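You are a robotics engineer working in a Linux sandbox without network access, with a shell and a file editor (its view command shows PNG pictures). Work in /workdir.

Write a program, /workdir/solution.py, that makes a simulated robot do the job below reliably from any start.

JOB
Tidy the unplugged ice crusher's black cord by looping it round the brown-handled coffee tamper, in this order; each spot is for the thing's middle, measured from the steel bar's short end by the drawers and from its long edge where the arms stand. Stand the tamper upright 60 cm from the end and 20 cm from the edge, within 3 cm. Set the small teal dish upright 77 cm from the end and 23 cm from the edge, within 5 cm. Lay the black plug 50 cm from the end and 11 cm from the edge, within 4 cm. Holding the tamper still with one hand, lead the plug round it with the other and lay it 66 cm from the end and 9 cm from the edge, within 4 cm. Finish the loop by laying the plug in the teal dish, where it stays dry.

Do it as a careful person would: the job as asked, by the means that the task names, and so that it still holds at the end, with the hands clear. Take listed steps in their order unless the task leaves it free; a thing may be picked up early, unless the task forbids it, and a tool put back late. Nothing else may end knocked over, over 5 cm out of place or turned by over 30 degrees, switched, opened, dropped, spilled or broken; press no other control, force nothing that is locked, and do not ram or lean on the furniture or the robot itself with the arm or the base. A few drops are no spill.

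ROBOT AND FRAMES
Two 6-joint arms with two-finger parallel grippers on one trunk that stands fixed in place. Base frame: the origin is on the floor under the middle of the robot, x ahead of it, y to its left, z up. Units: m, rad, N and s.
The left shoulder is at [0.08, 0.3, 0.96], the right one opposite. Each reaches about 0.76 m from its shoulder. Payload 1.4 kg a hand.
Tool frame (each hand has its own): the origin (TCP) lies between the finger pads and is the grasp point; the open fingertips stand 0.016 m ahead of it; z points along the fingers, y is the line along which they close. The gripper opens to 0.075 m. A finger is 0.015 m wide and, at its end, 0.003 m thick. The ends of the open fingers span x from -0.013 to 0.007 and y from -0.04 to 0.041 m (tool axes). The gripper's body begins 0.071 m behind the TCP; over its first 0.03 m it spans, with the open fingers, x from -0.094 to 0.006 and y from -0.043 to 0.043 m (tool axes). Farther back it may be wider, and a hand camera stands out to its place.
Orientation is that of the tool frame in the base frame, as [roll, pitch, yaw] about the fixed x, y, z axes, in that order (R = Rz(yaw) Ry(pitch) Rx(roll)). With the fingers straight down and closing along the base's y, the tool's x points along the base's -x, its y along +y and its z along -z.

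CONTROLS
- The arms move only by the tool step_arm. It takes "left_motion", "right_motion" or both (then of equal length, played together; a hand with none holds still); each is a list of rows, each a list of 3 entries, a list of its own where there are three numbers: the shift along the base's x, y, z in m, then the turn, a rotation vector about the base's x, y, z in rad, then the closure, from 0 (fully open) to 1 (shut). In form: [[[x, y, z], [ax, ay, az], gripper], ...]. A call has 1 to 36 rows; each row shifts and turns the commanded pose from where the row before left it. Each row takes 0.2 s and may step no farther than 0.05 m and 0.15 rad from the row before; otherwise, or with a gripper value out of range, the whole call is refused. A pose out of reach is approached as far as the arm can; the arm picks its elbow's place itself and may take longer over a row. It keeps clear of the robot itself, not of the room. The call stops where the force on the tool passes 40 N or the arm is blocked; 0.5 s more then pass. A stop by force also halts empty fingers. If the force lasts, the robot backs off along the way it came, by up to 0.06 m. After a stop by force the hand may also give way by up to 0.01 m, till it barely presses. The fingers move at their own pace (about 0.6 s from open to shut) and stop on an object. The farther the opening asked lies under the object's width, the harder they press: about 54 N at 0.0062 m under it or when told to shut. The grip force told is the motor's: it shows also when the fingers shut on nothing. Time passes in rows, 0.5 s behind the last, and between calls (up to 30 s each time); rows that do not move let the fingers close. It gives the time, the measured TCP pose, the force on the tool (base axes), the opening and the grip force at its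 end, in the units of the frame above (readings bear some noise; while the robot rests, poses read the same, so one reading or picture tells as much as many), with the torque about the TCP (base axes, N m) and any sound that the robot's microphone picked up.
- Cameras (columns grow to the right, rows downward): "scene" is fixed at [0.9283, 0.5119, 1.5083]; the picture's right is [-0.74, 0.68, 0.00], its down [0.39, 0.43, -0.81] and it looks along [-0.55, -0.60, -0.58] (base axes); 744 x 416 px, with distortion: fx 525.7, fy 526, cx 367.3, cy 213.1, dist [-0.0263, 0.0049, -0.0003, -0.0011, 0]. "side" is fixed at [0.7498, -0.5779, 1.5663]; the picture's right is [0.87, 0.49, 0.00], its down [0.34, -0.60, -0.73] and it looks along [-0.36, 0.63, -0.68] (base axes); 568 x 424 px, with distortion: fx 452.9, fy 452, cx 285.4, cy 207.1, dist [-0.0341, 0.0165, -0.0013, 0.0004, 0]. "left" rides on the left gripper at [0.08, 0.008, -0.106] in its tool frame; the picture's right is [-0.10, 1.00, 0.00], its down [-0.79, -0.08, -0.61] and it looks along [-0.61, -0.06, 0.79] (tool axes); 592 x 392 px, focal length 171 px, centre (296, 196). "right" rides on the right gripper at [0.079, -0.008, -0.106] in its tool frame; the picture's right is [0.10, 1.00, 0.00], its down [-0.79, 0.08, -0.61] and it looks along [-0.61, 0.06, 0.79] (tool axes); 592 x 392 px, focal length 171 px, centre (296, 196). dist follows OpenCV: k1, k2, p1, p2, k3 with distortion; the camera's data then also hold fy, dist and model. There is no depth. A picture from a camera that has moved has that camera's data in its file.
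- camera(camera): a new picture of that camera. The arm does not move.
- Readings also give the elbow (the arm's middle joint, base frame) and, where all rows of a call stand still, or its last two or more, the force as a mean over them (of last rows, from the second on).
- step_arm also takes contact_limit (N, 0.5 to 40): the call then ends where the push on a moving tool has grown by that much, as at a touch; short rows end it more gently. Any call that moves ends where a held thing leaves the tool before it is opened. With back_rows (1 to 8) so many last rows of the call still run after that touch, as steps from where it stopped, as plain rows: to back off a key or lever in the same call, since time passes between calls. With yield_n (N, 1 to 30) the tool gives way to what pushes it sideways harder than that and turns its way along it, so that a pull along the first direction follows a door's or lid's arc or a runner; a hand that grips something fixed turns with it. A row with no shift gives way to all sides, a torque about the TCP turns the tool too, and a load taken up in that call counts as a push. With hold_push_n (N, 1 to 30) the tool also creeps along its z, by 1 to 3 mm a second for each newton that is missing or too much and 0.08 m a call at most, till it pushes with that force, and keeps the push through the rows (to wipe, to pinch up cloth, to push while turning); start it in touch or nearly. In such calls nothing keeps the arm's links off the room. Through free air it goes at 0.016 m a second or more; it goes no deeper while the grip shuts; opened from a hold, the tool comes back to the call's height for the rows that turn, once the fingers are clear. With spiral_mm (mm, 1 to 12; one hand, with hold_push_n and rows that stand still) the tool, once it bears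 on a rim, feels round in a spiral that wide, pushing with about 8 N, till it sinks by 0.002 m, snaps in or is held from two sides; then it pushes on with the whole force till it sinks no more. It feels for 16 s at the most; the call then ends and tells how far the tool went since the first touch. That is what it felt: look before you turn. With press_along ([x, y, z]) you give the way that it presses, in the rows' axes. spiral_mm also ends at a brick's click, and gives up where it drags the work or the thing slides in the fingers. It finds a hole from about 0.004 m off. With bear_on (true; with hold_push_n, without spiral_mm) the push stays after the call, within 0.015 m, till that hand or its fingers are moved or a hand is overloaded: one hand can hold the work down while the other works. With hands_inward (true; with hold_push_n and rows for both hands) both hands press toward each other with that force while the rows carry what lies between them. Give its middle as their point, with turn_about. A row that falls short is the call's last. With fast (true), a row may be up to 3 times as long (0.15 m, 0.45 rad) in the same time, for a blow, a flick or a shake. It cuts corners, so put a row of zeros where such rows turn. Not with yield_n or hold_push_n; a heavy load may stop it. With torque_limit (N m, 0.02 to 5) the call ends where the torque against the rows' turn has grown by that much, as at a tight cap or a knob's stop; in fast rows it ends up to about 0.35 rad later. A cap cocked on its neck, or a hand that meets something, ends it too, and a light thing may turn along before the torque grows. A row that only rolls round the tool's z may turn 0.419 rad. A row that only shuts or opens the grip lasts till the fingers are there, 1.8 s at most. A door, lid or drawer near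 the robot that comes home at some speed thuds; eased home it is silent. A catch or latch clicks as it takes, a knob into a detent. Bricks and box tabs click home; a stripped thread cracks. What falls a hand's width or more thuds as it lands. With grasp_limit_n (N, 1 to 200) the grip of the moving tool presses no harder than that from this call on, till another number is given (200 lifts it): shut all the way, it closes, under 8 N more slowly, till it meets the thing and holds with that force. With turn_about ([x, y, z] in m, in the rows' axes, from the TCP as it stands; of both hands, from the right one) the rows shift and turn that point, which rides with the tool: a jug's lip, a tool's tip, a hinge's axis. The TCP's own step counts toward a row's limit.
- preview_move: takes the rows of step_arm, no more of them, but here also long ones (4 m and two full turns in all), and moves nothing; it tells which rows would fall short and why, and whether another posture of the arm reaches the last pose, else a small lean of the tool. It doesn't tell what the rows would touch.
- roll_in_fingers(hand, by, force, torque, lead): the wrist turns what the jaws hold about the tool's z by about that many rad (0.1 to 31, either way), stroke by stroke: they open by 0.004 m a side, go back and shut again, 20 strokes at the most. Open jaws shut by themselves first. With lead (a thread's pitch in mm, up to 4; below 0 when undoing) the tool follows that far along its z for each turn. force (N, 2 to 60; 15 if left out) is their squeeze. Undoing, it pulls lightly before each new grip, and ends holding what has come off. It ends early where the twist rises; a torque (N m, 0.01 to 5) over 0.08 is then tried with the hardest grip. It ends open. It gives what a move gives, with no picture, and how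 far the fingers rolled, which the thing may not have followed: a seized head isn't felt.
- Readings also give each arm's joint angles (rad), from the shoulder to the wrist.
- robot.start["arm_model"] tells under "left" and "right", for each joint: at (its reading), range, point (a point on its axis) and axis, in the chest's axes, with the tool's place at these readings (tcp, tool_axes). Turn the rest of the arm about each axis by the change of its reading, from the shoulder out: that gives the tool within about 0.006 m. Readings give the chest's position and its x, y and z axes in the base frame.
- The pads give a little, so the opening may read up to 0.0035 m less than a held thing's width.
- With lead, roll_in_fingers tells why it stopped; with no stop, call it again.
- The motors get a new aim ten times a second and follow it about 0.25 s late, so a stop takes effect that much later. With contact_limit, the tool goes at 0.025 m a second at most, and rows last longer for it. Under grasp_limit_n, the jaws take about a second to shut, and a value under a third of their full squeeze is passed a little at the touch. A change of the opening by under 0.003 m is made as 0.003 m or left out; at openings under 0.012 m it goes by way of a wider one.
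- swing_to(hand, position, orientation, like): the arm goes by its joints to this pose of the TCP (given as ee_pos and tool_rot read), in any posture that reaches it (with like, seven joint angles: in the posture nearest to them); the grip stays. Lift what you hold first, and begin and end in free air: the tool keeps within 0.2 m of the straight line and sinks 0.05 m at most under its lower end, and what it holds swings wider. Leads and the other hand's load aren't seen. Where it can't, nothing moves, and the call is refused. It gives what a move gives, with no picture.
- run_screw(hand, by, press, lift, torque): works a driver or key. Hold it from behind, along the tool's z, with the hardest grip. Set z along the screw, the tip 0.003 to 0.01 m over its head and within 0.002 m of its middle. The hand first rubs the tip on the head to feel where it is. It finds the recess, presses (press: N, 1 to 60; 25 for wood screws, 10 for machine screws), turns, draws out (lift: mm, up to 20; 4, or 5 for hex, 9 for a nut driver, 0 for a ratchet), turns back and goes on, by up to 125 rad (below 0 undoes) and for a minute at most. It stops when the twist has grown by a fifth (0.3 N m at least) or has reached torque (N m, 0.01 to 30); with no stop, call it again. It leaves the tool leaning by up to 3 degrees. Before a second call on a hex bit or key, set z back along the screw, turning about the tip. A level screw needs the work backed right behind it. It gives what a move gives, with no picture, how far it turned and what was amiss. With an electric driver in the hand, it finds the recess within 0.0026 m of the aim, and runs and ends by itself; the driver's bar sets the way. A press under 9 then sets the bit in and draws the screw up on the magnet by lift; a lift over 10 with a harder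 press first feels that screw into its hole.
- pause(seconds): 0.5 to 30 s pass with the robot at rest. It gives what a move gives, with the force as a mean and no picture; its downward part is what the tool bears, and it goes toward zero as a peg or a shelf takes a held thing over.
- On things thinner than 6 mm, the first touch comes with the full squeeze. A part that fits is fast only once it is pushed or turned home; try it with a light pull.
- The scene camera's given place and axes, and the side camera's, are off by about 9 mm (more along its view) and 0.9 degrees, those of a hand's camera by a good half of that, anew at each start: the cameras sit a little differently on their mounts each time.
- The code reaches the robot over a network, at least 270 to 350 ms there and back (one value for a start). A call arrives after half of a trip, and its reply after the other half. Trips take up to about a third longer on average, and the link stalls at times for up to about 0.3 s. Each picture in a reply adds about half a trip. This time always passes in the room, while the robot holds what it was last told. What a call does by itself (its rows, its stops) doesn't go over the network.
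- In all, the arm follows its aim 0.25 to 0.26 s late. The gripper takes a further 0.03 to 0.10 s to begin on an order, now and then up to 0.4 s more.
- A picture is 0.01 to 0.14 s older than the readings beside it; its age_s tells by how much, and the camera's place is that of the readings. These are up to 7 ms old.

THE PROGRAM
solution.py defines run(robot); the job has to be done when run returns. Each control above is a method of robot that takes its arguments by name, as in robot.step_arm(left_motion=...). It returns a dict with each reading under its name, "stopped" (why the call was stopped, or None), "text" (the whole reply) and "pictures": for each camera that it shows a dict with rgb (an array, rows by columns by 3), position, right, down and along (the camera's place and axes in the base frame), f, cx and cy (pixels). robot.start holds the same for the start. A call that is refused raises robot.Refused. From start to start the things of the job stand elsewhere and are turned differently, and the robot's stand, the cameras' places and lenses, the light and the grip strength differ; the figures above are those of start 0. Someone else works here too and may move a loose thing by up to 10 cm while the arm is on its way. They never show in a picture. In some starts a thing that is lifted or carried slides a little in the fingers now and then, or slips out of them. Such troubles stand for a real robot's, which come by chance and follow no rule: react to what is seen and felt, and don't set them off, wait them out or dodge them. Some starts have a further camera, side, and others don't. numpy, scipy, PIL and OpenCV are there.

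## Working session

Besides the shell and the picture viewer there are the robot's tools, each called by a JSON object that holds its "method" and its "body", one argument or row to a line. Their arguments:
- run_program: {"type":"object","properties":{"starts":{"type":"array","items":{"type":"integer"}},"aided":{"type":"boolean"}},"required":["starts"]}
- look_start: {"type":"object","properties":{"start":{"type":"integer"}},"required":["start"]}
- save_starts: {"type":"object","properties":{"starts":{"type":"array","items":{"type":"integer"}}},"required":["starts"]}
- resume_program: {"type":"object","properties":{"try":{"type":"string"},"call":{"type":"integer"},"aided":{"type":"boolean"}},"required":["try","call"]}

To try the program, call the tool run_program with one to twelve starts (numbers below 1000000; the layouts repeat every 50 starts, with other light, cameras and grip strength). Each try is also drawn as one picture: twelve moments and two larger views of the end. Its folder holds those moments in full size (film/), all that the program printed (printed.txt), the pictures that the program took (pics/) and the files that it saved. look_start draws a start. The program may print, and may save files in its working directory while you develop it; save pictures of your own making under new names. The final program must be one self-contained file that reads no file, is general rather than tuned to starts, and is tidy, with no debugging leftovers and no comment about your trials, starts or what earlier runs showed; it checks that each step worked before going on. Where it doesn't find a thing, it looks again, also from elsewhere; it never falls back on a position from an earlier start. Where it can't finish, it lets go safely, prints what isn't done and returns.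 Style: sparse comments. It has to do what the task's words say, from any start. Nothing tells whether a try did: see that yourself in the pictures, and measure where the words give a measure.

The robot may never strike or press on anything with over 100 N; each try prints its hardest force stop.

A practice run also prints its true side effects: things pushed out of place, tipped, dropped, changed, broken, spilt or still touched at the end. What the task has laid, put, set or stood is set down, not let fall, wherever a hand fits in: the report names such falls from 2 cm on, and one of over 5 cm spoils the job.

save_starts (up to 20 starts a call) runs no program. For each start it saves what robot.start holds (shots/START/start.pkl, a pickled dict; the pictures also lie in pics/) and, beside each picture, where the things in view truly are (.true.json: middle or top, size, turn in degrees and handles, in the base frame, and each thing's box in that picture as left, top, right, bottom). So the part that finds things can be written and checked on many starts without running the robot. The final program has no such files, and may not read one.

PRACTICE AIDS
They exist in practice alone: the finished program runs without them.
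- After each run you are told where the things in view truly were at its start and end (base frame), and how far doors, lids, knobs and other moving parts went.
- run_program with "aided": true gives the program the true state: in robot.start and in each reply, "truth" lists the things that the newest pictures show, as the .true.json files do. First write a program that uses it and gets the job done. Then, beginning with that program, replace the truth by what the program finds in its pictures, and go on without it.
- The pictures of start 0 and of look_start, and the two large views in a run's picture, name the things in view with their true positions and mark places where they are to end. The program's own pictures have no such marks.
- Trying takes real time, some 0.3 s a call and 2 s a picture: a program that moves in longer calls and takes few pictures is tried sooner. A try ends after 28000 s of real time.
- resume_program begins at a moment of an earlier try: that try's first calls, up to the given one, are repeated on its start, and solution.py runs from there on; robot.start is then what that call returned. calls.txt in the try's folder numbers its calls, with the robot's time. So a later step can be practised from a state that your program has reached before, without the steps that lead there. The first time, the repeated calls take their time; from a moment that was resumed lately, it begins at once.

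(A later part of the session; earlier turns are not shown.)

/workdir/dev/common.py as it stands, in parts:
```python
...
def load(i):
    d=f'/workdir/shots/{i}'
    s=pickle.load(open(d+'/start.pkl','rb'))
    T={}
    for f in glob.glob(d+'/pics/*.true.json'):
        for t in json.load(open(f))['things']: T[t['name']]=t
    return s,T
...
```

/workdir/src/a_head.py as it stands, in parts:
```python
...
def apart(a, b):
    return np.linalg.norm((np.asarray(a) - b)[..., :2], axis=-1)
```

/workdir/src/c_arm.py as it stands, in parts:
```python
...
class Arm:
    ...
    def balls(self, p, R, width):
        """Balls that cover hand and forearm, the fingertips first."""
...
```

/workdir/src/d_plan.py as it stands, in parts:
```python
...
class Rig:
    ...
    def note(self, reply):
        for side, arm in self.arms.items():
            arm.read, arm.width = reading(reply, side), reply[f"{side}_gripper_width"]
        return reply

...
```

```bash
cd /workdir; sed -n 105,170p src/f_eyes.py; ls dev runs; cat dev/thtab.py; cat dev/tr.py; cat dev/n.sh
```

```text
    """The plug as rods: its body's bevelled edges, its pins, and the sleeve and cord that leave along -y."""

    def __init__(self):
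        rods = []
        for along in range(3):
            for signs in grid([-1, 1], [-1, 1]):
                faces = np.delete(np.eye(3), along, 0) * signs[:, None]
                rods.append((faces.sum(0) * PLUG_BOX, np.eye(3)[along], PLUG_BOX[along] + 0.001, PLUG_BEVEL, faces, 4, 1, 1))
        for side in (-1, 1):
            faces = np.zeros((2, 3))
            rods += [((x, 0, -0.022), side * UP, 0.009, 0.002, faces, 3, 1, 0) for x in (-0.0095, 0.0095)]
            rods += [((0, y, 0), (0, side, 0), 0.006, radius, faces, 2, 1, 1) for y, radius in ((-0.027, 0.0052), (-0.04, 0.0035))]
        points = [(middle + np.multiply(along, half * (2 * k + 1 - count) / count), along, radius, faces, weight * 2 * half / count, dark)
                  for middle, along, half, radius, faces, count, weight, dark in rods for k in range(count)]
        self.points, self.along, self.radii, self.faces, self.weights, self.dark = map(np.array, zip(*points))
        self.body = self.faces.any((1, 2))

    @staticmethod
    def height(axes):
        """The height of its middle when it rests in these attitudes."""
        up = axes[..., 2, :]
        return np.maximum(np.abs(up) @ PLUG_BOX + PLUG_BEVEL, 0.031 * up[..., 2] + 0.0105 * np.abs(up[..., 0]))

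    def template(self, view, middles, axes):
        """Pixels on its edges in these poses, what the picture should show there, and their weights."""
        rays = unit(self.points - np.einsum("hij,hi->hj", axes, view.origin - middles)[:, None])
        normals = np.cross(self.along, rays)
        seen = np.linalg.norm(normals, axis=-1)
        outward = self.faces.sum(1)
        normals *= np.where((normals * outward).sum(-1) < 0, -1, 1)[..., None] / np.maximum(seen, 1e-6)[..., None]
        facing = (np.einsum("nfk,hnk->hnf", self.faces, rays) < 0).sum(-1)
        points = self.points + np.where((facing == 2)[..., None], 0.7 * outward, normals) * self.radii[:, None]
        ends = (np.array([-1, 1])[:, None, None, None] * (PLUG_BOX + 0.002) - points) / np.where(rays == 0, 1e-9, rays)
        enters, leaves = ends.min(0).max(-1), ends.max(0).min(-1)
        shown = np.where(self.body, facing == 1, enters > leaves) * 1.0
        inner = np.where(self.body, 0.45 * (facing == 2), 0.6 * ((enters < leaves) & (enters > 0)))
        placed = middles[:, None] + points @ axes.transpose(0, 2, 1)
        pixels = view.project(placed)
        across = unit((view.project(placed + 0.001 * self.along @ axes.transpose(0, 2, 1)) - pixels)[..., ::-1] * [-1, 1])
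        across *= np.sign((across * (view.project(placed + 0.001 * normals @ axes.transpose(0, 2, 1)) - pixels)).sum(-1))[..., None]
        dark, weights = (0.4 * shown * self.dark)[..., None], self.weights * seen * (shown + inner)
        weights /= weights.sum(1, keepdims=True) ** 0.5 * 0.2 ** 0.5
        return pixels - 1.1 * dark * across, np.concatenate([(1 - dark) * doubled(across), dark * across], -1) * weights[..., None]


PLUG = PlugModel()


def blobs(view, edges, centres):
    """How much the picture shows a dark spot of the plug's size at these points."""
    sight = unit(centres - view.origin)
    side = unit(np.cross(sight, view.axes[1]))
    ring = heading(np.radians(np.arange(0, 360, 18)))[:, :2] @ np.stack([side, np.cross(sight, side)], 1)
    spokes = view.project(centres[:, None, None] + np.linspace(0.012, 0.028, 7)[:, None, None] * ring[:, None])
    uphill = (view.sample(edges, spokes)[..., 2:] * unit(spokes[:, -1:] - spokes[:, :1])).sum(-1).max(1)
    return np.sqrt(np.maximum(uphill, 0)).mean(1)


def rough_poses(view, edges, centre):
    """For each of the plug's attitudes, its best middle near the line of sight to a point, and the fit there."""
    pixels, features = PLUG.template(view, np.tile(centre, (len(PLUG_TURNS), 1)), PLUG_TURNS)
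    rays = sighted(view, centre, 0.009, 0, 7)[::3] - view.origin
    stretch = np.clip((TOP + PLUG.height(PLUG_TURNS)[:, None] - view.origin[2]) / np.minimum(rays[:, 2], -0.01), 0.7, 1.5)
    pixels = view.project(view.origin + rays)[:, None] + (pixels - view.project(centre))[:, None] / stretch[..., None, None]
    fits = np.einsum("hsnk,hnk->hs", view.sample(edges, pixels), features)
    pick = fits.argmax(1)
dev:
aided1.py
aided2.py
aided3.py
cal.py
cal10.py
cal2.py
cal3.py
cal4.py
cal5.py
cal6.py
cal7.py
cal8.py
cal9.py
common.py
cords.py
core.py
devlog.py
devtail.py
e1.py
e2.py
ed.py
exp1.py
exp2.py
exp3.py
exp4.py
exp5.py
fing.py
fing2.py
fing3.py
hand.py
handed.pkl
k1.py
k2.py
k3.py
k4.py
k5.py
k6.py
lastpics.py
lev_020.pkl
lev_021.pkl
lib0.py
lib1.py
manh.py
mapself.py
mk_th.py
mock.py
mont.py
mont2.py
ms.py
msum.sh
n.sh
orth.py
ov.py
p1.py
pics.py
pp.py
pp1.py
pp2.py
pp3.py
pp4.py
pp5.py
pp6.py
pp7.py
pp8.py
pp9.py
pr1.py
pr2.py
pr3.py
prc.py
pref_0.pkl
pref_1.pkl
prof.py
pt_0.pkl
pt_1.pkl
q1.py
q10.py
q11.py
q2.py
q3.py
q4.py
q5.py
q6.py
q7.py
q8.py
q9.py
r1.py
r10.py
r11.py
r12.py
r13.py
r14.py
r15.py
r16.py
r17.py
r18.py
r19.py
r2.py
r20.py
r3.py
r4.py
r5.py
r6.py
r7.py
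r8.py
r9.py
rod.py
rt_0.pkl
rt_1.pkl
saw.py
sc.py
seq.py
shapes.pkl
shapes.py
sil.py
state.pkl
t1.py
t2.py
t3.py
thtab.py
tp_020.pkl
tp_021.pkl
tr.py
track.py
zc.py

runs:
002_start1
005_start0
006_start12
006_start3
006_start7
007_start9
008_start9
009_start0
009_start9
010_start0
011_start9
012_start9
013_start9
014_start13
014_start31
014_start9
015_start13
016_start0
016_start13
017_start0
017_start13
018_start0
018_start13
019_start1
019_start12
019_start17
019_start3
019_start31
019_start5
020_start1
020_start13
020_start3
020_start31
021_start0
021_start10
021_start17
021_start20
021_start55
021_start62
021_start74
021_start81
022_start54
022_start55
022_start77
022_start96
023_start110
023_start120
024_start101
024_start102
024_start103
024_start107
024_start108
024_start120
025_start0
026_start151
026_start152
026_start157
026_start170
027_start153
027_start154
027_start155
027_start162
027_start177
027_start196
THTAB={0: (0.594, -0.268, 63.0, 0.415), 1: (0.471, -0.355, 216.0, 0.429), 3: (0.616, -0.18, 324.0, 0.413), 4: (0.698, -0.321, 312.0, 0.407), 5: (0.652, -0.191, 279.0, 0.415), 6: (0.543, -0.351, 208.0, 0.429), 7: (0.6, -0.27, 34.0, 0.413), 8: (0.61, -0.111, 134.0, 0.437), 9: (0.515, -0.277, 90.0, 0.416), 10: (0.675, -0.264, 158.0, 0.425), 11: (0.549, -0.175, 13.0, 0.394), 12: (0.659, -0.305, -6.0, 0.403), 13: (0.578, -0.263, 45.0, 0.407), 14: (0.598, -0.339, 156.0, 0.422), 15: (0.494, -0.329, -56.0, 0.412), 16: (0.634, -0.315, 24.0, 0.423), 17: (0.561, -0.307, -101.0, 0.412), 18: (0.632, -0.307, 131.0, 0.425), 19: (0.515, -0.242, 160.0, 0.418), 20: (0.642, -0.34, 224.0, 0.429), 21: (0.654, -0.349, -68.0, 0.4), 22: (0.616, -0.217, 103.0, 0.424), 23: (0.527, -0.298, 125.0, 0.423), 24: (0.582, -0.169, 211.0, 0.423), 25: (0.564, -0.316, 157.0, 0.427), 26: (0.543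, -0.213, 65.0, 0.407), 27: (0.663, -0.346, 316.0, 0.402), 28: (0.665, -0.306, -78.0, 0.393), 29: (0.6, -0.316, 32.0, 0.421), 30: (0.546, -0.218, 237.0, 0.427), 31: (0.688, -0.127, 179.0, 0.431), 32: (0.635, -0.26, 174.0, 0.42), 33: (0.529, -0.307, 138.0, 0.416), 34: (0.504, -0.317, 49.0, 0.416), 35: (0.557, -0.306, 54.0, 0.406), 36: (0.691, -0.306, 135.0, 0.427), 37: (0.534, -0.363, 18.0, 0.415), 38: (0.56, -0.137, 32.0, 0.399), 39: (0.526, -0.353, 94.0, 0.422), 40: (0.472, -0.33, 49.0, 0.414), 41: (0.562, -0.31, 99.0, 0.413), 42: (0.51, -0.287, -15.0, 0.403), 43: (0.56, -0.258, -122.0, 0.42), 44: (0.674, -0.237, 184.0, 0.416), 45: (0.776, -0.278, 73.0, 0.423), 46: (0.617, -0.135, 343.0, 0.407), 47: (0.633, -0.216, 196.0, 0.409), 48: (0.525, -0.343, -77.0, 0.416), 49: (0.434, -0.289, 151.0, 0.412)}
# tr.py RUN name: changes in a thing's true place
import pickle,sys,glob,numpy as np
L=pickle.load(open(glob.glob(f'/workdir/runs/*{sys.argv[1]}')[-1]+'/log.pkl','rb'));last=None
for k,e in enumerate(L):
    for t in e[1].get('truth') or []:
        if sys.argv[2] in t['name'] and 'goal' not in t['name']:
            c=np.array(t['centre'])
            if last is None or np.linalg.norm(c-last)>.004: print(k,e[0],'t',e[1]['clock'],c.round(3));last=c
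grep -v "^  step\|^   lag" /workdir/runs/$1/notes.txt | cut -c1-170
```

```bash
cd /workdir; cat dev/saw.py dev/zc.py dev/sc.py dev/pp.py dev/ed.py; ls runs/027*; ls runs/027*/* | head -40
```

```text
# saw.py RUN KSPEC [ncol]: hand pictures with what the program found in them
from pp import *
run=sys.argv[1];L=pickle.load(open(f'/workdir/runs/{run}/log.pkl','rb'));C=pickle.load(open(f'/workdir/runs/{run}/cal.pkl','rb'))
ks=[k for p in sys.argv[2].split(',') for k in (range(int(p.split('-')[0]),int(p.split('-')[1])+1) if '-' in p[1:] else [int(p)%len(L)]) if k<len(L)]
ims=[];sc=float(os.environ.get('SC',.85))
for k in ks:
    cam,pic=next(iter(L[k][1]['pictures'].items()))
    im=(255*(pic['rgb']/255.)**.7).astype(np.uint8)
    if k in C:
        c=C[k];w=View(dict(pic,position=c['origin'],right=c['axes'][0],down=c['axes'][1],along=c['axes'][2]));im=cv2.resize(im,None,fx=sc,fy=sc,interpolation=cv2.INTER_CUBIC);txt=''
        dot=lambda q,col:cv2.circle(im,tuple(np.round(((q+.5)*sc-.5)*16).astype(int)),12,col,-1,cv2.LINE_AA,4)
        for s in c['saw']:
            txt+=f" {s['name']} {s['score']:.2f}"
            if s['score']<=0.05: continue
            if s['name']=='plug':
                for q,g in zip(*[a[0] for a in PLUG.template(w,s['middle'][None],s['axes'][None])]):
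                    if abs(g).sum()>0: dot(q,(0,255,0))
            else:
                for parts in SHAPES[s['name']]:
                    for q in w.outline([p+s['at'] for p in parts],24)[0]: dot(q,(0,255,255))
            if s['course'] is not None:
                for q in w.project(s['course']): dot(q,(255,0,255))
        im=im[::-1,::-1].copy()
    else:
        if os.environ.get('NOSCENE'): continue
        txt='';im=cv2.resize(im[60:360,130:583] if cam=='scene' else im,(int(592*sc),int(392*sc)))
    cv2.putText(im,f"{k} {cam} {L[k][0]}{txt}",(3,14),0,.5,(255,255,0),1);ims.append(im)
save('/workdir/view/m.png',tile(ims,int(sys.argv[3]) if len(sys.argv)>3 else 3))
# zc.py RUN:tags ... : hand views re-aimed at the plug, upright
from pp import *
ims=[];S=int(os.environ.get('S',256));R=float(os.environ.get('R',.16));N=int(os.environ.get('N',99))
for a in sys.argv[1:]:
    run,_,flt=a.partition(':');run=os.path.basename(glob.glob(f'/workdir/runs/*{run}')[-1]);n=0
    L=pickle.load(open(f'/workdir/runs/{run}/log.pkl','rb'));C=pickle.load(open(f'/workdir/runs/{run}/cal.pkl','rb'));at=None
    ks=[k for p in flt.split(',') if p[:1].isdigit() for k in range(int(p.split('-')[0]),int(p.split('-')[-1])+1)]
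    for k,e in enumerate(L):
        t=[t for t in e[1].get('truth') or [] if t['name']=='ice crusher plug']
        s=[s for s in C.get(k,{}).get('saw',[]) if s['name']=='plug' and s['score']>.3]
        at=np.array(t[0]['centre']) if t else s[-1]['at']+.02*UP if s else at
        if k not in C or at is None or not(k in ks or e[0] in flt.split(',')): continue
        n+=1
        if n>N: break
        p=next(iter(e[1]['pictures'].values()));v=C[k];w=View(dict(p,position=v['origin'],right=v['axes'][0],down=v['axes'][1],along=v['axes'][2]))
        d=np.linalg.norm(at-w.origin);ray=(at-w.origin)/d;side=unit(np.cross(ray,unit(UP+[.7,0,0])));dn=np.cross(ray,side);r=min(R,.7*d)
        g=grid(np.linspace(-r*.75,r*.75,S*3//4),np.linspace(-r,r,S));q=w.project(at+g@np.array([dn,side])).reshape(-1,S,2).astype(np.float32)
        im=(255*(cv2.remap(p['rgb'],q,None,cv2.INTER_CUBIC)/255.)**.7).astype(np.uint8)
        if not os.environ.get('BARE'):
          for s in v['saw']:
            if s['course'] is not None:
                c=s['course']-w.origin;c=c*(d/(c@ray))[:,None]
                for x,y in zip(c@side,c@dn): cv2.circle(im,(int(S/2+x/r*S/2),int(S*3/8+y/r*S/2)),1,(255,0,255),-1)
        cv2.putText(im,f"{run[9:]} {k} {e[0]}",(2,11),0,.4,(255,255,0),1);ims.append(im)
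save('/workdir/view/m.png',tile(ims,1280//S))
# sc.py RUN[:tagfilter]... : enlarged crops round the cord from the scene pictures (and steep hand views with H=1)
from pp import *
ims=[];S=int(os.environ.get('S',210))
for a in sys.argv[1:]:
    run,_,flt=a.partition(':');run=glob.glob(f'/workdir/runs/*{run}')[-1]
    L=pickle.load(open(run+'/log.pkl','rb'));C=pickle.load(open(run+'/cal.pkl','rb'));c=None
    for k,e in enumerate(L):
        for t in e[1].get('truth') or []:
            if t['name']=='steel bar top': c=np.array([t['top'][0]-.375,t['top'][1]-1.143,TOP])
    if c is None: c=np.array(json.load(open(run+'/origin.json'))+[TOP])
    for k,e in enumerate(L):
        if k==0 or flt and not any(e[0].startswith(f) or f==str(k) for f in flt.split(',')): continue
        cam,p=next(iter(e[1]['pictures'].items()))
        if cam=='scene' and not os.environ.get('H'):
            q=proj(p,c+[.18,.56,.03])[0];r=.27*p['f']/np.linalg.norm(c+[.18,.56,.03]-p['position'])
            im=cv2.warpAffine(p['rgb'],np.array([[S/r/2,0,S/2-q[0]*S/r/2],[0,S/r/2,S*.42-q[1]*S/r/2]]),(S,int(S*.84)),flags=cv2.INTER_CUBIC)
        elif cam!='scene' and os.environ.get('H') and k in C and (C[k]['origin'][2]>1.12 or str(k) in flt.split(',')):
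            v=C[k];w=View(dict(p,position=v['origin'],right=v['axes'][0],down=v['axes'][1],along=v['axes'][2]))
            P=c+grid(np.linspace(.38,-.04,int(S*.76)),np.linspace(.85,.3,S),[.01]);im=View.sample(p['rgb'],w.project(P).reshape(-1,S,2))
        else: continue
        im=(255*(im/255.)**.7).astype(np.uint8);cv2.putText(im,f"{k} {e[0]}",(2,11),0,.4,(255,255,0),1);ims.append(im)
save('/workdir/view/m.png',tile(ims,1280//S))
import sys; sys.path.insert(0,'/workdir/dev')
from common import *
import time,types
def patched(s):
    for e in filter(None,os.environ.get('SUB','').split(';;')): s=s.replace(*e.split('=>'))
    return s
def NOTE(*a): pass
def LOG(*a): pass
KEEP=SAW=LOG
for f in('a_head.py','b_world.py','c_arm.py','d_plan.py','e_view.py','f_eyes.py'):
    if os.path.exists('/workdir/src/'+f): exec(compile(patched(open('/workdir/src/'+f).read()),f,'exec'))
NAMES={'tamper':'coffee tamper','dish':'olive dish','plug':'ice crusher plug','jigger':'copper jigger'}
RUNS=[os.path.basename(d) for r in('020','021','022','018','019') for d in sorted(glob.glob(f'/workdir/runs/{r}_*')) if '54' not in d]
def calibrate(run):
    st=pickle.load(open(f'/workdir/runs/{run}/log.pkl','rb'))[0][1];rig=Rig(types.SimpleNamespace(start=st))
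    cams={s:Camera(rig.arms[s],st['pictures'][s]) for s in SIDES};out={}
    for v in views(run):
        if v['k']==0: continue
        rig.note(v['last']);w=cams[v['cam']].view(v['pic']);mate=rig.arms[SIDES[v['cam']=='left']]
        out[v['k']]=dict(origin=w.origin,axes=w.axes,clear=np.packbits(w.clear>0),turned=w.turned,support=w.support,mate=mate.balls(*mate.pose,mate.width),pose=rig.arms[v['cam']].pose)
    pickle.dump(out,open(f'/workdir/runs/{run}/cal.pkl','wb'))
def cviews(run,test=lambda v:True,opened=True):
    C=pickle.load(open(f'/workdir/runs/{run}/cal.pkl','rb'))
    for v in views(run):
        if v['k']==0 or opened and v['last'][v['cam']+'_gripper_width']<.07: continue
        c=C[v['k']];v.update(c);v['pic']=dict(v['pic'],position=c['origin'],right=c['axes'][0],down=c['axes'][1],along=c['axes'][2])
        if not test(v): continue
        w=View(v['pic']);w.clear=np.unpackbits(c['clear']).reshape(392,592).astype(np.float32);v['w']=w
        yield v
if __name__=='__main__':
    for run in RUNS[int(sys.argv[1])::2]: calibrate(run)
def sub(f,a,b,n=1):
    s=open('/workdir/src/'+f).read();assert s.count(a)==n,(f,a,s.count(a));open('/workdir/src/'+f,'w').write(s.replace(a,b))
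def cut(f,a,b,new):
    s=open('/workdir/src/'+f).read();i=s.index(a);j=s.index(b,i) if b else len(s);open('/workdir/src/'+f,'w').write(s[:i]+new+s[j:])
runs/027_start153:
cal.pkl
calls.txt
film
film.png
log.pkl
notes.txt
pics
printed.txt
solution.py

runs/027_start154:
cal.pkl
calls.txt
film
film.png
log.pkl
notes.txt
pics
printed.txt
solution.py

runs/027_start155:
cal.pkl
calls.txt
film
film.png
log.pkl
notes.txt
pics
printed.txt
solution.py

runs/027_start162:
cal.pkl
calls.txt
film
film.png
log.pkl
notes.txt
pics
printed.txt
solution.py

runs/027_start177:
cal.pkl
calls.txt
film
film.png
log.pkl
notes.txt
pics
printed.txt
solution.py

runs/027_start196:
cal.pkl
calls.txt
film
film.png
log.pkl
notes.txt
pics
printed.txt
solution.py
runs/027_start153/cal.pkl
runs/027_start153/calls.txt
runs/027_start153/film.png
runs/027_start153/log.pkl
runs/027_start153/notes.txt
runs/027_start153/printed.txt
runs/027_start153/solution.py
runs/027_start154/cal.pkl
runs/027_start154/calls.txt
runs/027_start154/film.png
runs/027_start154/log.pkl
runs/027_start154/notes.txt
runs/027_start154/printed.txt
runs/027_start154/solution.py
runs/027_start155/cal.pkl
runs/027_start155/calls.txt
runs/027_start155/film.png
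runs/027_start155/log.pkl
runs/027_start155/notes.txt
runs/027_start155/printed.txt
runs/027_start155/solution.py
runs/027_start162/cal.pkl
runs/027_start162/calls.txt
runs/027_start162/film.png
runs/027_start162/log.pkl
runs/027_start162/notes.txt
runs/027_start162/printed.txt
runs/027_start162/solution.py
runs/027_start177/cal.pkl
runs/027_start177/calls.txt
runs/027_start177/film.png
runs/027_start177/log.pkl
runs/027_start177/notes.txt
runs/027_start177/printed.txt
runs/027_start177/solution.py
runs/027_start196/cal.pkl
runs/027_start196/calls.txt
runs/027_start196/film.png
runs/027_start196/log.pkl
runs/027_start196/notes.txt
```

```bash
cd /workdir; sed -i "s/'t',e\[1\]\['clock'\],/'t',e[2]['clock'],/" dev/tr.py; python3 dev/tr.py 153 jigger; sh dev/n.sh 027_start153 | head -70
```

```text
0 start t 0.0 [ 0.5   -0.35   0.943]
18 hand0 t 124.6 [ 0.512 -0.351  0.923]
lips [array([ 0.42      , -0.02537771,  0.9       ]), array([ 0.42      , -0.61684096,  0.9       ]), array([ 0.422     , -0.69338781,  0.9       ])]
edges err [1. 6.]
saw 3 tamper 0.42 [116 742] was None  err [-1.  1.]
saw 3 jigger 0.67 [ 96 286] was None  err [ 2. -1.]
lips [array([0.421     , 0.00733891, 0.9       ]), array([ 0.421     , -0.58694009,  0.9       ]), array([ 0.422     , -0.62273127,  0.9       ])]
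edges err [1. 4.]
saw 6 tamper 0.43 [117 743] was None  err [ 2. -0.]
saw 6 dish 0.41 [240 949] was None  err [ 1. -0.]
saw 6 jigger 0.67 [ 96 288] was None  err [ 2. -1.]
== start
saw 8 plug 0.33 [209 459] was None -38 err [-1. -0.]
cord 0.22 468 plug -38
saw 8 plug 0.33 [209 459] was None -38 err [-1. -0.]
saw 9 plug 0.35 [209 459] was [209 459] -37 err [-1.  0.]
cord 0.3 -252 plug -37
saw 9 plug 0.35 [209 459] was None -37 err [-1.  0.]
saw 10 plug 0.41 [209 460] was [209 459] -37 err [-1.  1.]
cord 0.2 -252 plug -37
saw 10 plug 0.41 [209 460] was None -37 err [-1.  1.]
saw 11 plug 0.4 [208 460] was [209 460] -33 err [-2.  1.]
cord 0.42 324 plug -33
saw 11 plug 0.4 [208 460] was None -33 err [-2.  1.]
start [208 460] th 327 true [211 463  19]
== park
plan tamper left 0.0 tilt 46.0 y [-0.438  0.899  0.   ]
saw 13 tamper 0.46 [115 740] was [117 743]  err [-1. -3.]
saw 16 tamper 0.41 [103 937] was [102 940]  err [-2. -4.]
== hand0
twists [327. 317. 197. 197. 207. 207. 247. 247.] lean [ 0.  0. 19. 44. 44. 45. 16.  8.] 39.563
twists [327. 317. 197. 197. 207. 207. 247. 247.] lean [ 0.  0. 19. 44. 44. 45. 16.  8.] 39.563
plan plug right 39.563 tilt 48.0 y [-0.652  0.694  0.305]
saw 17 plug 0.36 [211 460] was [208 460] 324 err [1. 1.]
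saw 20 plug 0.33 [132 491] was [146 450] 210 err [-5.  4.]
saw 22 plug 0.41 [138 486] was [132 491] 221 err [ 0. -1.]
cord 0.62 220 plug 221
saw 22 plug 0.41 [138 486] was None 221 err [ 0. -1.]
hand0 [138 486] th 221 true [139 491  19]
== hand1
twists [221. 211.   1.  11.  21.  31.  31.] lean [ 0.  4.  4.  0.  0. 28. 28.] 7.753
twists [221. 201.  81.  91.  91. 131. 131.] lean [ 0.  0. 45. 23. 38. 11. 11.] 27.423
twists [221. 211.   1.  11.  21.  31.  31.] lean [ 0.  4.  4.  0.  0. 28. 28.] 7.753
plan plug right 7.753 tilt 12.0 y [-0.725 -0.678 -0.121]
saw 24 plug 0.46 [137 486] was [138 486] 218 err [-0. -1.]
saw 27 plug 0.42 [139 500] was [133 495] 211 err [3. 0.]
saw 29 plug 0.46 [135 497] was [139 500] 211 err [-1. -3.]
cord 0.63 212 plug 211
saw 29 plug 0.46 [135 497] was None 211 err [-1. -3.]
hand1 [135 497] th 211 true [137 504  19]
== hand2
twists [211. 211.   1.  11.  11.  31.  31.] lean [ 0.  0.  5.  0.  0. 29. 29.] 12.329
twists [211. 201.  81.  91.  91. 131. 131.] lean [ 0.  0. 44. 23. 37. 10. 10.] 30.678
twists [211. 211.   1.  11.  11.  31.  31.] lean [ 0.  0.  5.  0.  0. 29. 29.] 12.329
plan plug right 12.329 tilt 20.0 y [-0.829 -0.545 -0.127]
saw 31 plug 0.43 [136 499] was [135 497] 211 err [ 0. -1.]
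saw 34 plug 0.47 [136 507] was [132 514] 183 err [ 1. -0.]
saw 36 plug 0.51 [148 505] was [136 507] 192 err [ 0. -3.]
cord 0.53 188 plug 192
saw 36 plug 0.51 [148 505] was None 192 err [ 0. -3.]
hand2 [148 505] th 192 true [149 512  20]
== hand3
twists [192. 182.  32.  42.  42. 112. 112.] lean [ 0.  0. 29. 38. 40. 18. 11.] 23.391
twists [192. 172.  22.  32.  32. 122. 122.] lean [ 0.  0. 73. 41. 40.  0.  0.] 23.653
twists [192. 182.  32.  42.  42. 112. 112.] lean [ 0.  0. 29. 38. 40. 18. 11.] 23.391
plan plug right 23.391 tilt 40.0 y [-0.984  0.175 -0.028]
saw 38 plug 0.41 [149 507] was [148 505] 190 err [ 1. -1.]
saw 41 plug 0.36 [130 515] was [155 514] 178 err [-0. -3.]
saw 43 plug 0.46 [132 508] was [130 515] 185 err [ 0. -3.]
cord 0.54 172 plug 185
saw 43 plug 0.46 [132 508] was None 185 err [ 0. -3.]
hand3 [132 508] th 185 true [133 515  16]
```

```bash
cd /workdir; SC=.7 python3 dev/saw.py 027_start153 8-11,17-22 3; grep -n -A22 "saw 17 plug" runs/027_start153/notes.txt | cut -c1-200
```

```text
61:saw 17 plug 0.36 [211 460] was [208 460] 324 err [1. 1.]
62-  step right 3 t 117.6 [0.5902, -0.2175, 0.9925] F [-5.8, 0.4, -1.7] w 0.075 0.1 
63-  step right 4 t 119.2 [0.6129, -0.193, 0.9773] F [-8.4, 0.3, 3.7] w 0.075 0.1 
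64-  step right 4 t 120.9 [0.6231, -0.1781, 0.9311] F [-1.8, 0.9, 1.6] w 0.075 0.0 
65-  step right 1 t 121.9 [0.6232, -0.1789, 0.9298] F [7.3, -0.7, 5.1] w 0.075 0.1 
66-  step right 1 t 123.0 [0.6227, -0.1804, 0.9304] F [12.3, -0.1, 4.3] w 0.075 0.1 
67-  step right 3 t 124.6 [0.6205, -0.1805, 0.9298] F [2.8, -0.3, 3.0] w 0.061 50.5 
68-  step right 2 t 126.5 [0.6171, -0.1835, 0.9329] F [3.9, -0.1, 0.7] w 0.06 45.4 
69-  step right 5 t 128.4 [0.6051, -0.1867, 0.9417] F [4.1, -0.4, -0.9] w 0.06 45.0 
70-   lag [-0.006 -0.002 -0.014]
71-  step right 5 t 130.2 [0.5971, -0.19, 0.9423] F [7.2, 0.9, 0.2] w 0.06 46.0 
72-   lag [-0.008 -0.001 -0.015]
73-  step right 5 t 132.0 [0.5918, -0.1953, 0.9424] F [-2.0, 0.2, -3.0] w 0.06 45.9 
74-   lag [-0.006 -0.002 -0.016]
75-  step right 5 t 133.9 [0.5845, -0.1965, 0.9539] F [-6.3, -2.1, -2.3] w 0.06 45.6 
76-   lag [-0.007  0.002 -0.005]
77-  step right 5 t 135.7 [0.5795, -0.1986, 0.9557] F [-8.8, -3.8, -4.3] w 0.06 45.6 
78-   lag [-0.003  0.007 -0.003]
79-  step right 5 t 137.7 [0.5761, -0.2028, 0.9524] F [10.5, 6.7, 1.0] w 0.06 45.6 
80-   lag [ 0.003  0.012 -0.008]
81-  step right 5 t 139.6 [0.5529, -0.1992, 0.9589] F [3.1, 2.3, -3.4] w 0.06 45.5 
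82-   lag [ 0.023  0.021 -0.001]
83-  step right 4 t 141.2 [0.5571, -0.1911, 0.9594] F [-9.6, -3.7, -4.3] w 0.06 45.0 
```

View /workdir/view/m.png

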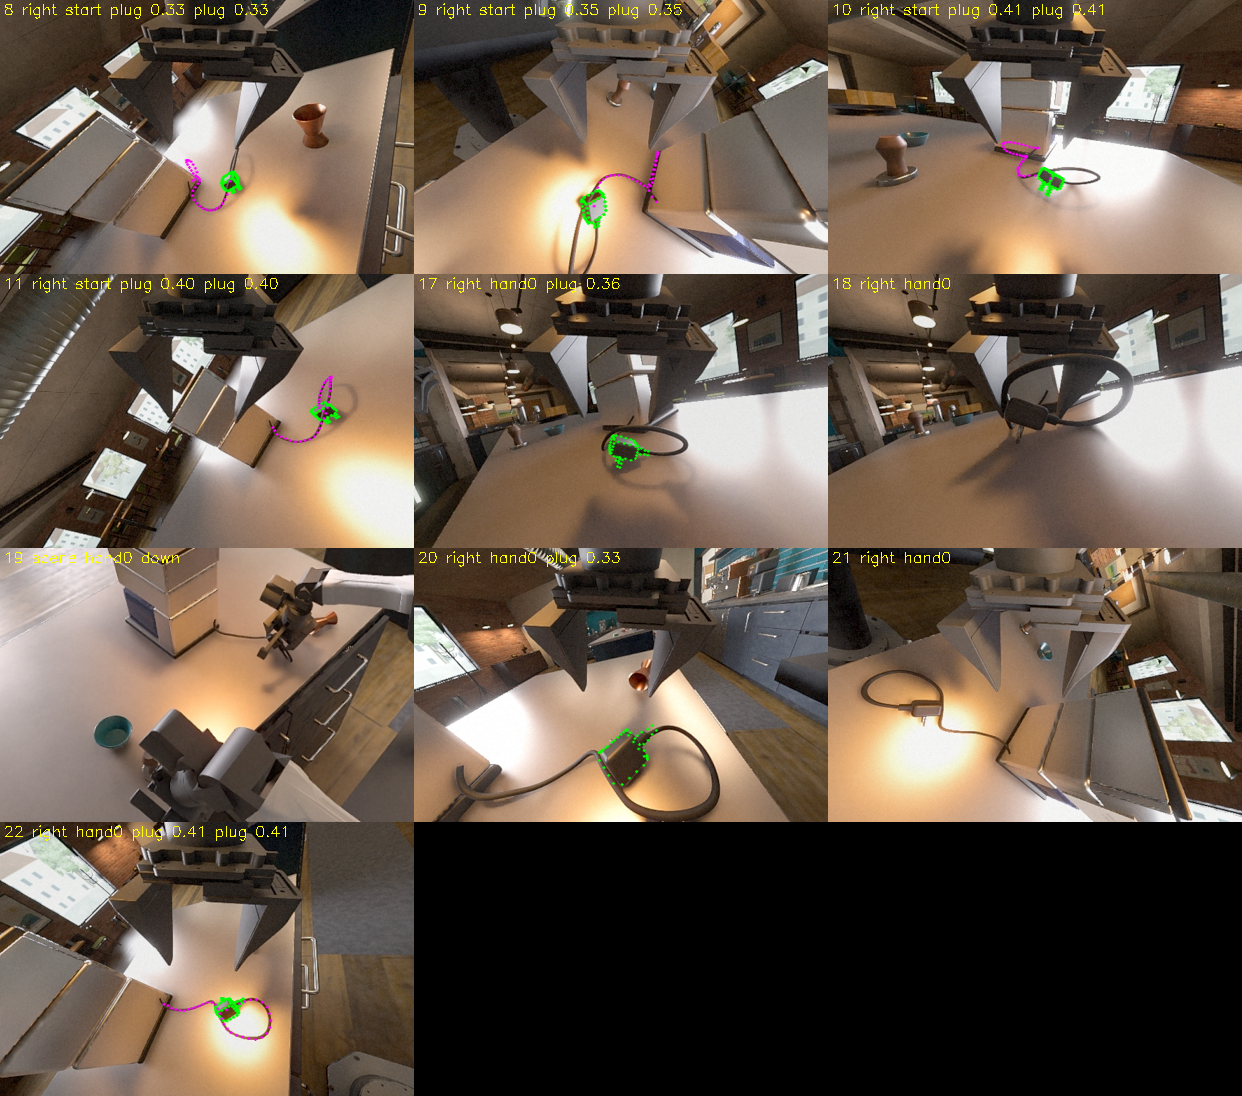

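```bash
cd /workdir; cat > dev/s1.py <<'E'
from pp import *
run='027_start153';L=pickle.load(open(f'/workdir/runs/{run}/log.pkl','rb'));C=pickle.load(open(f'/workdir/runs/{run}/cal.pkl','rb'))
for k in range(7,19):
    e=L[k];j=[np.round(t['centre'],3) for t in e[1].get('truth') or [] if 'jigger' in t['name']]
    print(k,next(iter(e[1]['pictures'])),e[2]['clock'],j,C[k]['origin'].round(3),C[k]['pose'][0].round(3),C[k]['pose'][1][:,2].round(2))
E
cd dev; python3 s1.py; sed -n '/== start/,/== park/p' ../runs/027_start153/notes.txt | grep step | cut -c1-150
```

```text
7 right 35.2 [array([ 0.5  , -0.35 ,  0.943])] [ 0.489 -0.253  1.211] [ 0.509 -0.17   1.109] [ 0.49  0.07 -0.87]
8 right 41.4 [array([ 0.5  , -0.35 ,  0.943])] [ 0.425 -0.148  1.18 ] [ 0.535 -0.185  1.117] [ 0.58  0.24 -0.78]
9 right 51.3 [array([ 0.5  , -0.35 ,  0.943])] [ 0.551 -0.216  1.163] [ 0.566 -0.132  1.061] [ 0.48  0.09 -0.87]
10 right 62.8 [array([ 0.5  , -0.35 ,  0.943])] [ 0.409 -0.214  1.061] [ 0.53  -0.167  1.031] [ 0.6   0.16 -0.78]
11 right 71.8 [array([ 0.5  , -0.35 ,  0.943])] [ 0.405 -0.036  1.226] [ 0.534 -0.036  1.198] [ 0.7   0.52 -0.5 ]
  step right 27 t 35.2 [0.5074, -0.1713, 1.1104] F [-7.8, -3.9, -6.6] w 0.075 0.2 
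  step right 23 t 41.4 [0.5376, -0.1857, 1.118] F [-0.3, 0.6, -0.9] w 0.075 0.0 
  step right 23 t 51.3 [0.5651, -0.1334, 1.0628] F [-7.6, -4.7, -5.2] w 0.075 0.0 
  step right 13 t 62.8 [0.5301, -0.1665, 1.033] F [7.6, 3.4, 3.8] w 0.075 0.1 
  step right 10 t 71.8 [0.5357, -0.0345, 1.2009] F [-10.1, -4.1, -9.2] w 0.075 0.1 
  step right 12 t 81.7 [0.331, -0.3414, 1.1003] F [2.9, 1.2, 3.1] w 0.075 0.0 Traceback (most recent call last):
  File "/workdir/dev/s1.py", line 5, in <module>
    print(k,next(iter(e[1]['pictures'])),e[2]['clock'],j,C[k]['origin'].round(3),C[k]['pose'][0].round(3),C[k]['pose'][1][:,2].round(2))
                                                         ~^^^
KeyError: 12
```

View /workdir/runs/027_start153/film.png

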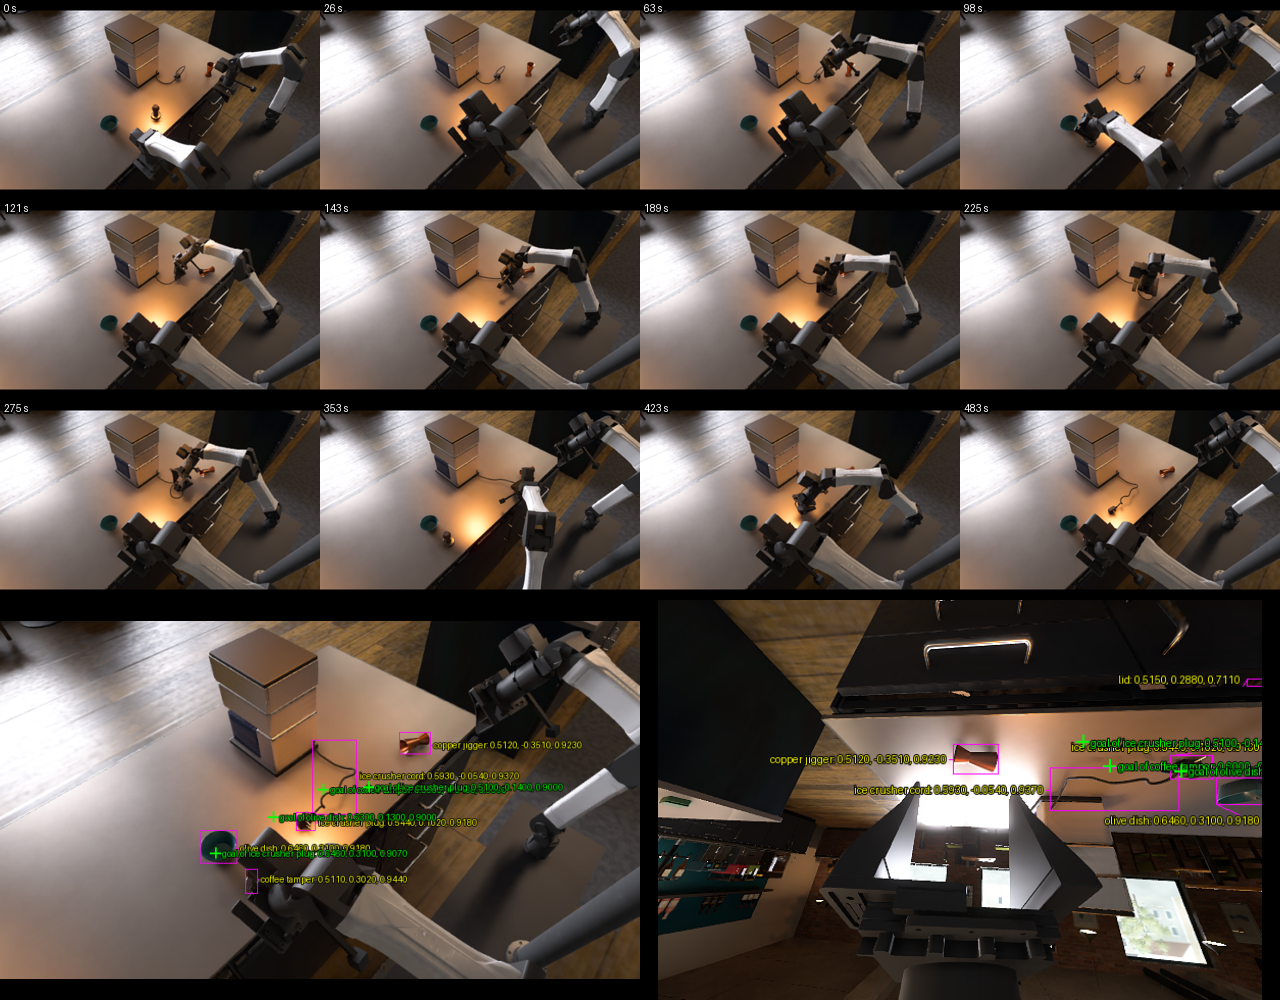

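```bash
cd /workdir; sed -n '/== hand0/,/saw 17/p' runs/027_start153/notes.txt | cut -c1-200; grep -n "t *1[01][0-9]\|11[0-9]\.[0-9] s\|10[0-9]\.[0-9] s" runs/027_start153/calls.txt | cut -c1-300 | head; head -c 1200 runs/027_start153/calls.txt; cat dev/mock.py | head -60
```

```text
== hand0
twists [327. 317. 197. 197. 207. 207. 247. 247.] lean [ 0.  0. 19. 44. 44. 45. 16.  8.] 39.563
twists [327. 317. 197. 197. 207. 207. 247. 247.] lean [ 0.  0. 19. 44. 44. 45. 16.  8.] 39.563
plan plug right 39.563 tilt 48.0 y [-0.652  0.694  0.305]
  step right 10 t 113.8 [0.5901, -0.2175, 0.9925] F [-10.6, -0.5, -3.2] w 0.075 0.0 
saw 17 plug 0.36 [211 460] was [208 460] 324 err [1. 1.]
37:37 100.6 s step_arm
38:38 101.6 s step_arm
39:39 102.0 s camera
40:40 103.9 s step_arm
41:41 105.7 s step_arm
42:42 107.2 s step_arm
43:43 107.5 s camera
44:44 110.0 s step_arm
45:45 113.8 s step_arm
46:46 114.2 s camera
1 1.6 s step_arm
2 3.1 s step_arm
3 5.0 s step_arm
4 7.0 s step_arm
5 7.3 s camera
6 8.2 s camera
7 12.5 s step_arm
8 12.8 s camera
9 17.1 s step_arm
10 21.1 s step_arm
11 21.5 s camera
12 22.2 s camera
13 26.2 s step_arm
14 26.5 s camera
15 35.2 s step_arm
16 35.6 s camera
17 41.4 s step_arm
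18 41.8 s camera
19 51.3 s step_arm
20 51.6 s camera
21 62.8 s step_arm
22 63.1 s camera
23 71.8 s step_arm
24 72.2 s camera
25 78.2 s camera
26 81.7 s step_arm
27 85.1 s step_arm
28 85.4 s camera
29 87.2 s step_arm
30 88.9 s step_arm
31 90.4 s step_arm
32 92.0 s step_arm
33 92.3 s camera
34 93.8 s step_arm
35 98.1 s step_arm
36 99.3 s step_arm
37 100.6 s step_arm
38 101.6 s step_arm
39 102.0 s camera
40 103.9 s step_arm
41 105.7 s step_arm
42 107.2 s step_arm
43 107.5 s camera
44 110.0 s step_arm
45 113.8 s step_arm
46 114.2 s camera
47 117.6 s step_arm
48 119.2 s step_arm
49 120.9 s step_arm
50 121.9 s step_arm
51 123.0 s step_arm
52 124.6 s step_arm
53 124.9 s camera
54 126.5 s step_arm
55 128.4 s step_arm
56 130.2 s step_arm
57 132.0 s step_arm
58 133.9 s step_arm
59 135.7 s step_arm
60 137.7 s step_arm
61 139.6 s step_arm
62 141.2 s step_arm
63 142.9 s step_arm
64 143.3 s camera
65 145.1 import sys,os,copy,time,io,contextlib,traceback; sys.path.insert(0,'/workdir/dev')
from common import *
from scipy.spatial.transform import Rotation as Rot
class Robot:
    class Refused(Exception): pass
    def __init__(s,i):
        st,s.T=load(i)
        if 'ice crusher plug' not in s.T:
            c=s.T['steel bar top']['top'];s.T['ice crusher plug']=dict(name='ice crusher plug',centre=[c[0]-.375+.29,c[1]-1.143+.42,.921],yaw=200,tilt=5)
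        s.start=dict(st);s.start['truth']=copy.deepcopy(list(s.T.values()));s.clock=0;s.calls=0
        s.p={a:np.array(st[a+'_ee_pos']) for a in('left','right')};s.R={a:Rot.from_euler('xyz',st[a+'_tool_rot']) for a in s.p};s.w={a:.075 for a in s.p};s.held={}
    def reply(s,**k):
        r=dict(clock=round(s.clock,1),stopped=None,text='',pictures={},truth=copy.deepcopy(list(s.T.values())));s.calls+=1
        for a in s.p: r.update({a+'_ee_pos':s.p[a].round(4).tolist(),a+'_tool_rot':s.R[a].as_euler('xyz').tolist(),a+'_force':[0,0,0],a+'_gripper_width':s.w[a],a+'_grip_force':0})
        r.update(k);return r
    def camera(s,camera): s.clock+=.5;return s.reply(pictures={camera:{}})
    def pause(s,seconds): s.clock+=seconds;return s.reply()
    def step_arm(s,left_motion=None,right_motion=None,contact_limit=None,**k):
        stopped=None;s.clock+=.9+.2*len(left_motion or right_motion)
        for a,rows in(('left',left_motion),('right',right_motion)):
            if rows is None: continue
            assert 1<=len(rows)<=36
            for d,t,g in rows:
                assert np.linalg.norm(d)<=.05 and np.linalg.norm(t)<=.15 and 0<=g<=1,(d,t,g)
                d=np.array(d);T=Rot.from_rotvec(t)
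                if contact_limit and s.p[a][2]+d[2]<.917: d[2]=.917-s.p[a][2];stopped='touch'
                if a in s.held:
                    o=s.T[s.held[a][0]];o['centre']=(s.p[a]+d+T.apply(o['centre']-s.p[a])).tolist();o['yaw']+=np.degrees(t[2])
                s.p[a]=s.p[a]+d;s.R[a]=T*s.R[a];w=.075*(1-g)
                if a in s.held and w>s.held[a][1]: s.held.pop(a)
                if a not in s.held and w<.002 and s.w[a]>.02:
                    for n,r,wd in(('ice crusher plug',.03,.036),('coffee tamper',.04,.036),('olive dish',.06,.003)):
                        if np.linalg.norm(s.T[n]['centre']-s.p[a])<r: s.held[a]=(n,wd);break
                s.w[a]=s.held[a][1] if a in s.held else w
                if stopped: break
        return s.reply(stopped=stopped)
def one(i):
    os.makedirs(f'/tmp/mock/{i}',exist_ok=True);os.chdir(f'/tmp/mock/{i}');out=io.StringIO();t=time.process_time();r=Robot(i)
    with contextlib.redirect_stdout(out):
        try:
            g={'__name__':'sol'};import types;m=types.ModuleType('sol');sys.modules['sol']=m;exec(compile(open('/workdir/solution.py').read(),'solution.py','exec'),m.__dict__);m.run(r)
        except Exception: print(traceback.format_exc()[-700:])
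    return i,out.getvalue(),r.clock,r.calls,time.process_time()-t
if __name__=='__main__':
    from multiprocessing import Pool
    n=int(sys.argv[1]);I=[int(a) for a in sys.argv[2:]] or range(50)
    with Pool(2) as p:
        for i,o,c,k,t in p.imap(one,I):
            L=o.strip().split('\n');print(i,f'{c:.0f}s {k} calls cpu {t:.0f}:',(' | ' if n<4 else '\n').join(L[-n:]),flush=True)
```

```bash
cd /workdir; ls runs/027_start153/film; cat > dev/s1.py <<'E'
from pp import *
run='027_start153';L=pickle.load(open(f'/workdir/runs/{run}/log.pkl','rb'));C=pickle.load(open(f'/workdir/runs/{run}/cal.pkl','rb'))
rig=Rig(types.SimpleNamespace(start=L[0][1]));arm=rig.arms['right']
for k in (17,18,20):
    rig.note(L[k][2]);p,R=C[k]['pose'];c,r=arm.balls(p,R,.075);j=np.array([.5,-.35,.9])
    gap=np.hypot(np.maximum(apart(c,j)-.024,0),np.maximum(c[:,2]-.986,0))-r
    print(k,L[k][2]['clock'],p.round(3),R[:,2].round(2),R[:,0].round(2),gap.min().round(3),gap.argmin(),len(r),c[gap.argmin()].round(3),L[k][2]['right_joint angles'],L[k][2]['right_elbow'])
    print(c[-6:].round(3))
for k in range(11,21): print(k,[np.round(t['centre'],3) for t in L[k][1].get('truth') or [] if 'jigger' in t['name']])
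E
cd dev; python3 s1.py; python3 - <<'E'
import cv2,glob,numpy as np
f=sorted(glob.glob('/workdir/runs/027_start153/film/*'))
im=[cv2.resize(cv2.imread(x)[30:230,330:650],None,fx=2,fy=2,interpolation=cv2.INTER_CUBIC) for x in f[3:7]]
cv2.imwrite('/workdir/view/m.png',np.vstack([np.hstack(im[:2]),np.hstack(im[2:])]))
E
```

```text
00_0s.png
01_26s.png
02_63s.png
03_98s.png
04_121s.png
05_143s.png
06_189s.png
07_225s.png
08_275s.png
09_353s.png
10_423s.png
11_483s.png
17 113.8 [ 0.591 -0.219  0.993] [ 0.38  0.63 -0.68] [-0.67 -0.33 -0.67] 0.004 20 28 [ 0.497 -0.326  1.01 ] [-0.012, 0.841, 0.0, 0.71, 1.089, 0.909, -0.403] [0.2769, -0.302, 1.1359]
[[ 0.615 -0.31   1.166]
 [ 0.523 -0.309  1.201]
 [ 0.462 -0.307  1.183]
 [ 0.402 -0.306  1.166]
 [ 0.341 -0.305  1.149]
 [ 0.281 -0.304  1.132]]
18 124.6 [ 0.621 -0.182  0.93 ] [ 0.37  0.64 -0.67] [-0.66 -0.33 -0.68] 0.022 20 28 [ 0.529 -0.291  0.945] [0.056, 0.965, 0.0, 0.745, 0.876, 0.927, -0.339] [0.2972, -0.2869, 1.1099]
[[ 0.644 -0.272  1.105]
 [ 0.55  -0.276  1.135]
 [ 0.488 -0.279  1.127]
 [ 0.425 -0.282  1.12 ]
 [ 0.363 -0.286  1.113]
 [ 0.3   -0.289  1.105]]
20 148.6 [ 0.534 -0.184  0.993] [ 0.3  -0.38 -0.88] [ 0.07  0.92 -0.37] 0.11 10 28 [ 0.465 -0.231  1.064] [0.325, 0.667, 0.0, 0.901, 1.377, 2.068, 1.901] [0.2339, -0.2409, 1.1671]
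[[ 0.543 -0.143  1.167]
 [ 0.469 -0.167  1.228]
 [ 0.411 -0.186  1.212]
 [ 0.353 -0.205  1.197]
 [ 0.295 -0.224  1.181]
 [ 0.237 -0.242  1.166]]
11 [array([ 0.5  , -0.35 ,  0.943])]
12 [array([ 0.5  , -0.35 ,  0.943])]
13 [array([ 0.5  , -0.35 ,  0.943])]
14 [array([ 0.5  , -0.35 ,  0.943])]
15 [array([ 0.5  , -0.35 ,  0.943])]
16 [array([ 0.5  , -0.35 ,  0.943])]
17 [array([ 0.5  , -0.35 ,  0.943])]
18 [array([ 0.512, -0.351,  0.923])]
19 [array([ 0.512, -0.351,  0.923])]
20 [array([ 0.512, -0.351,  0.923])]
```

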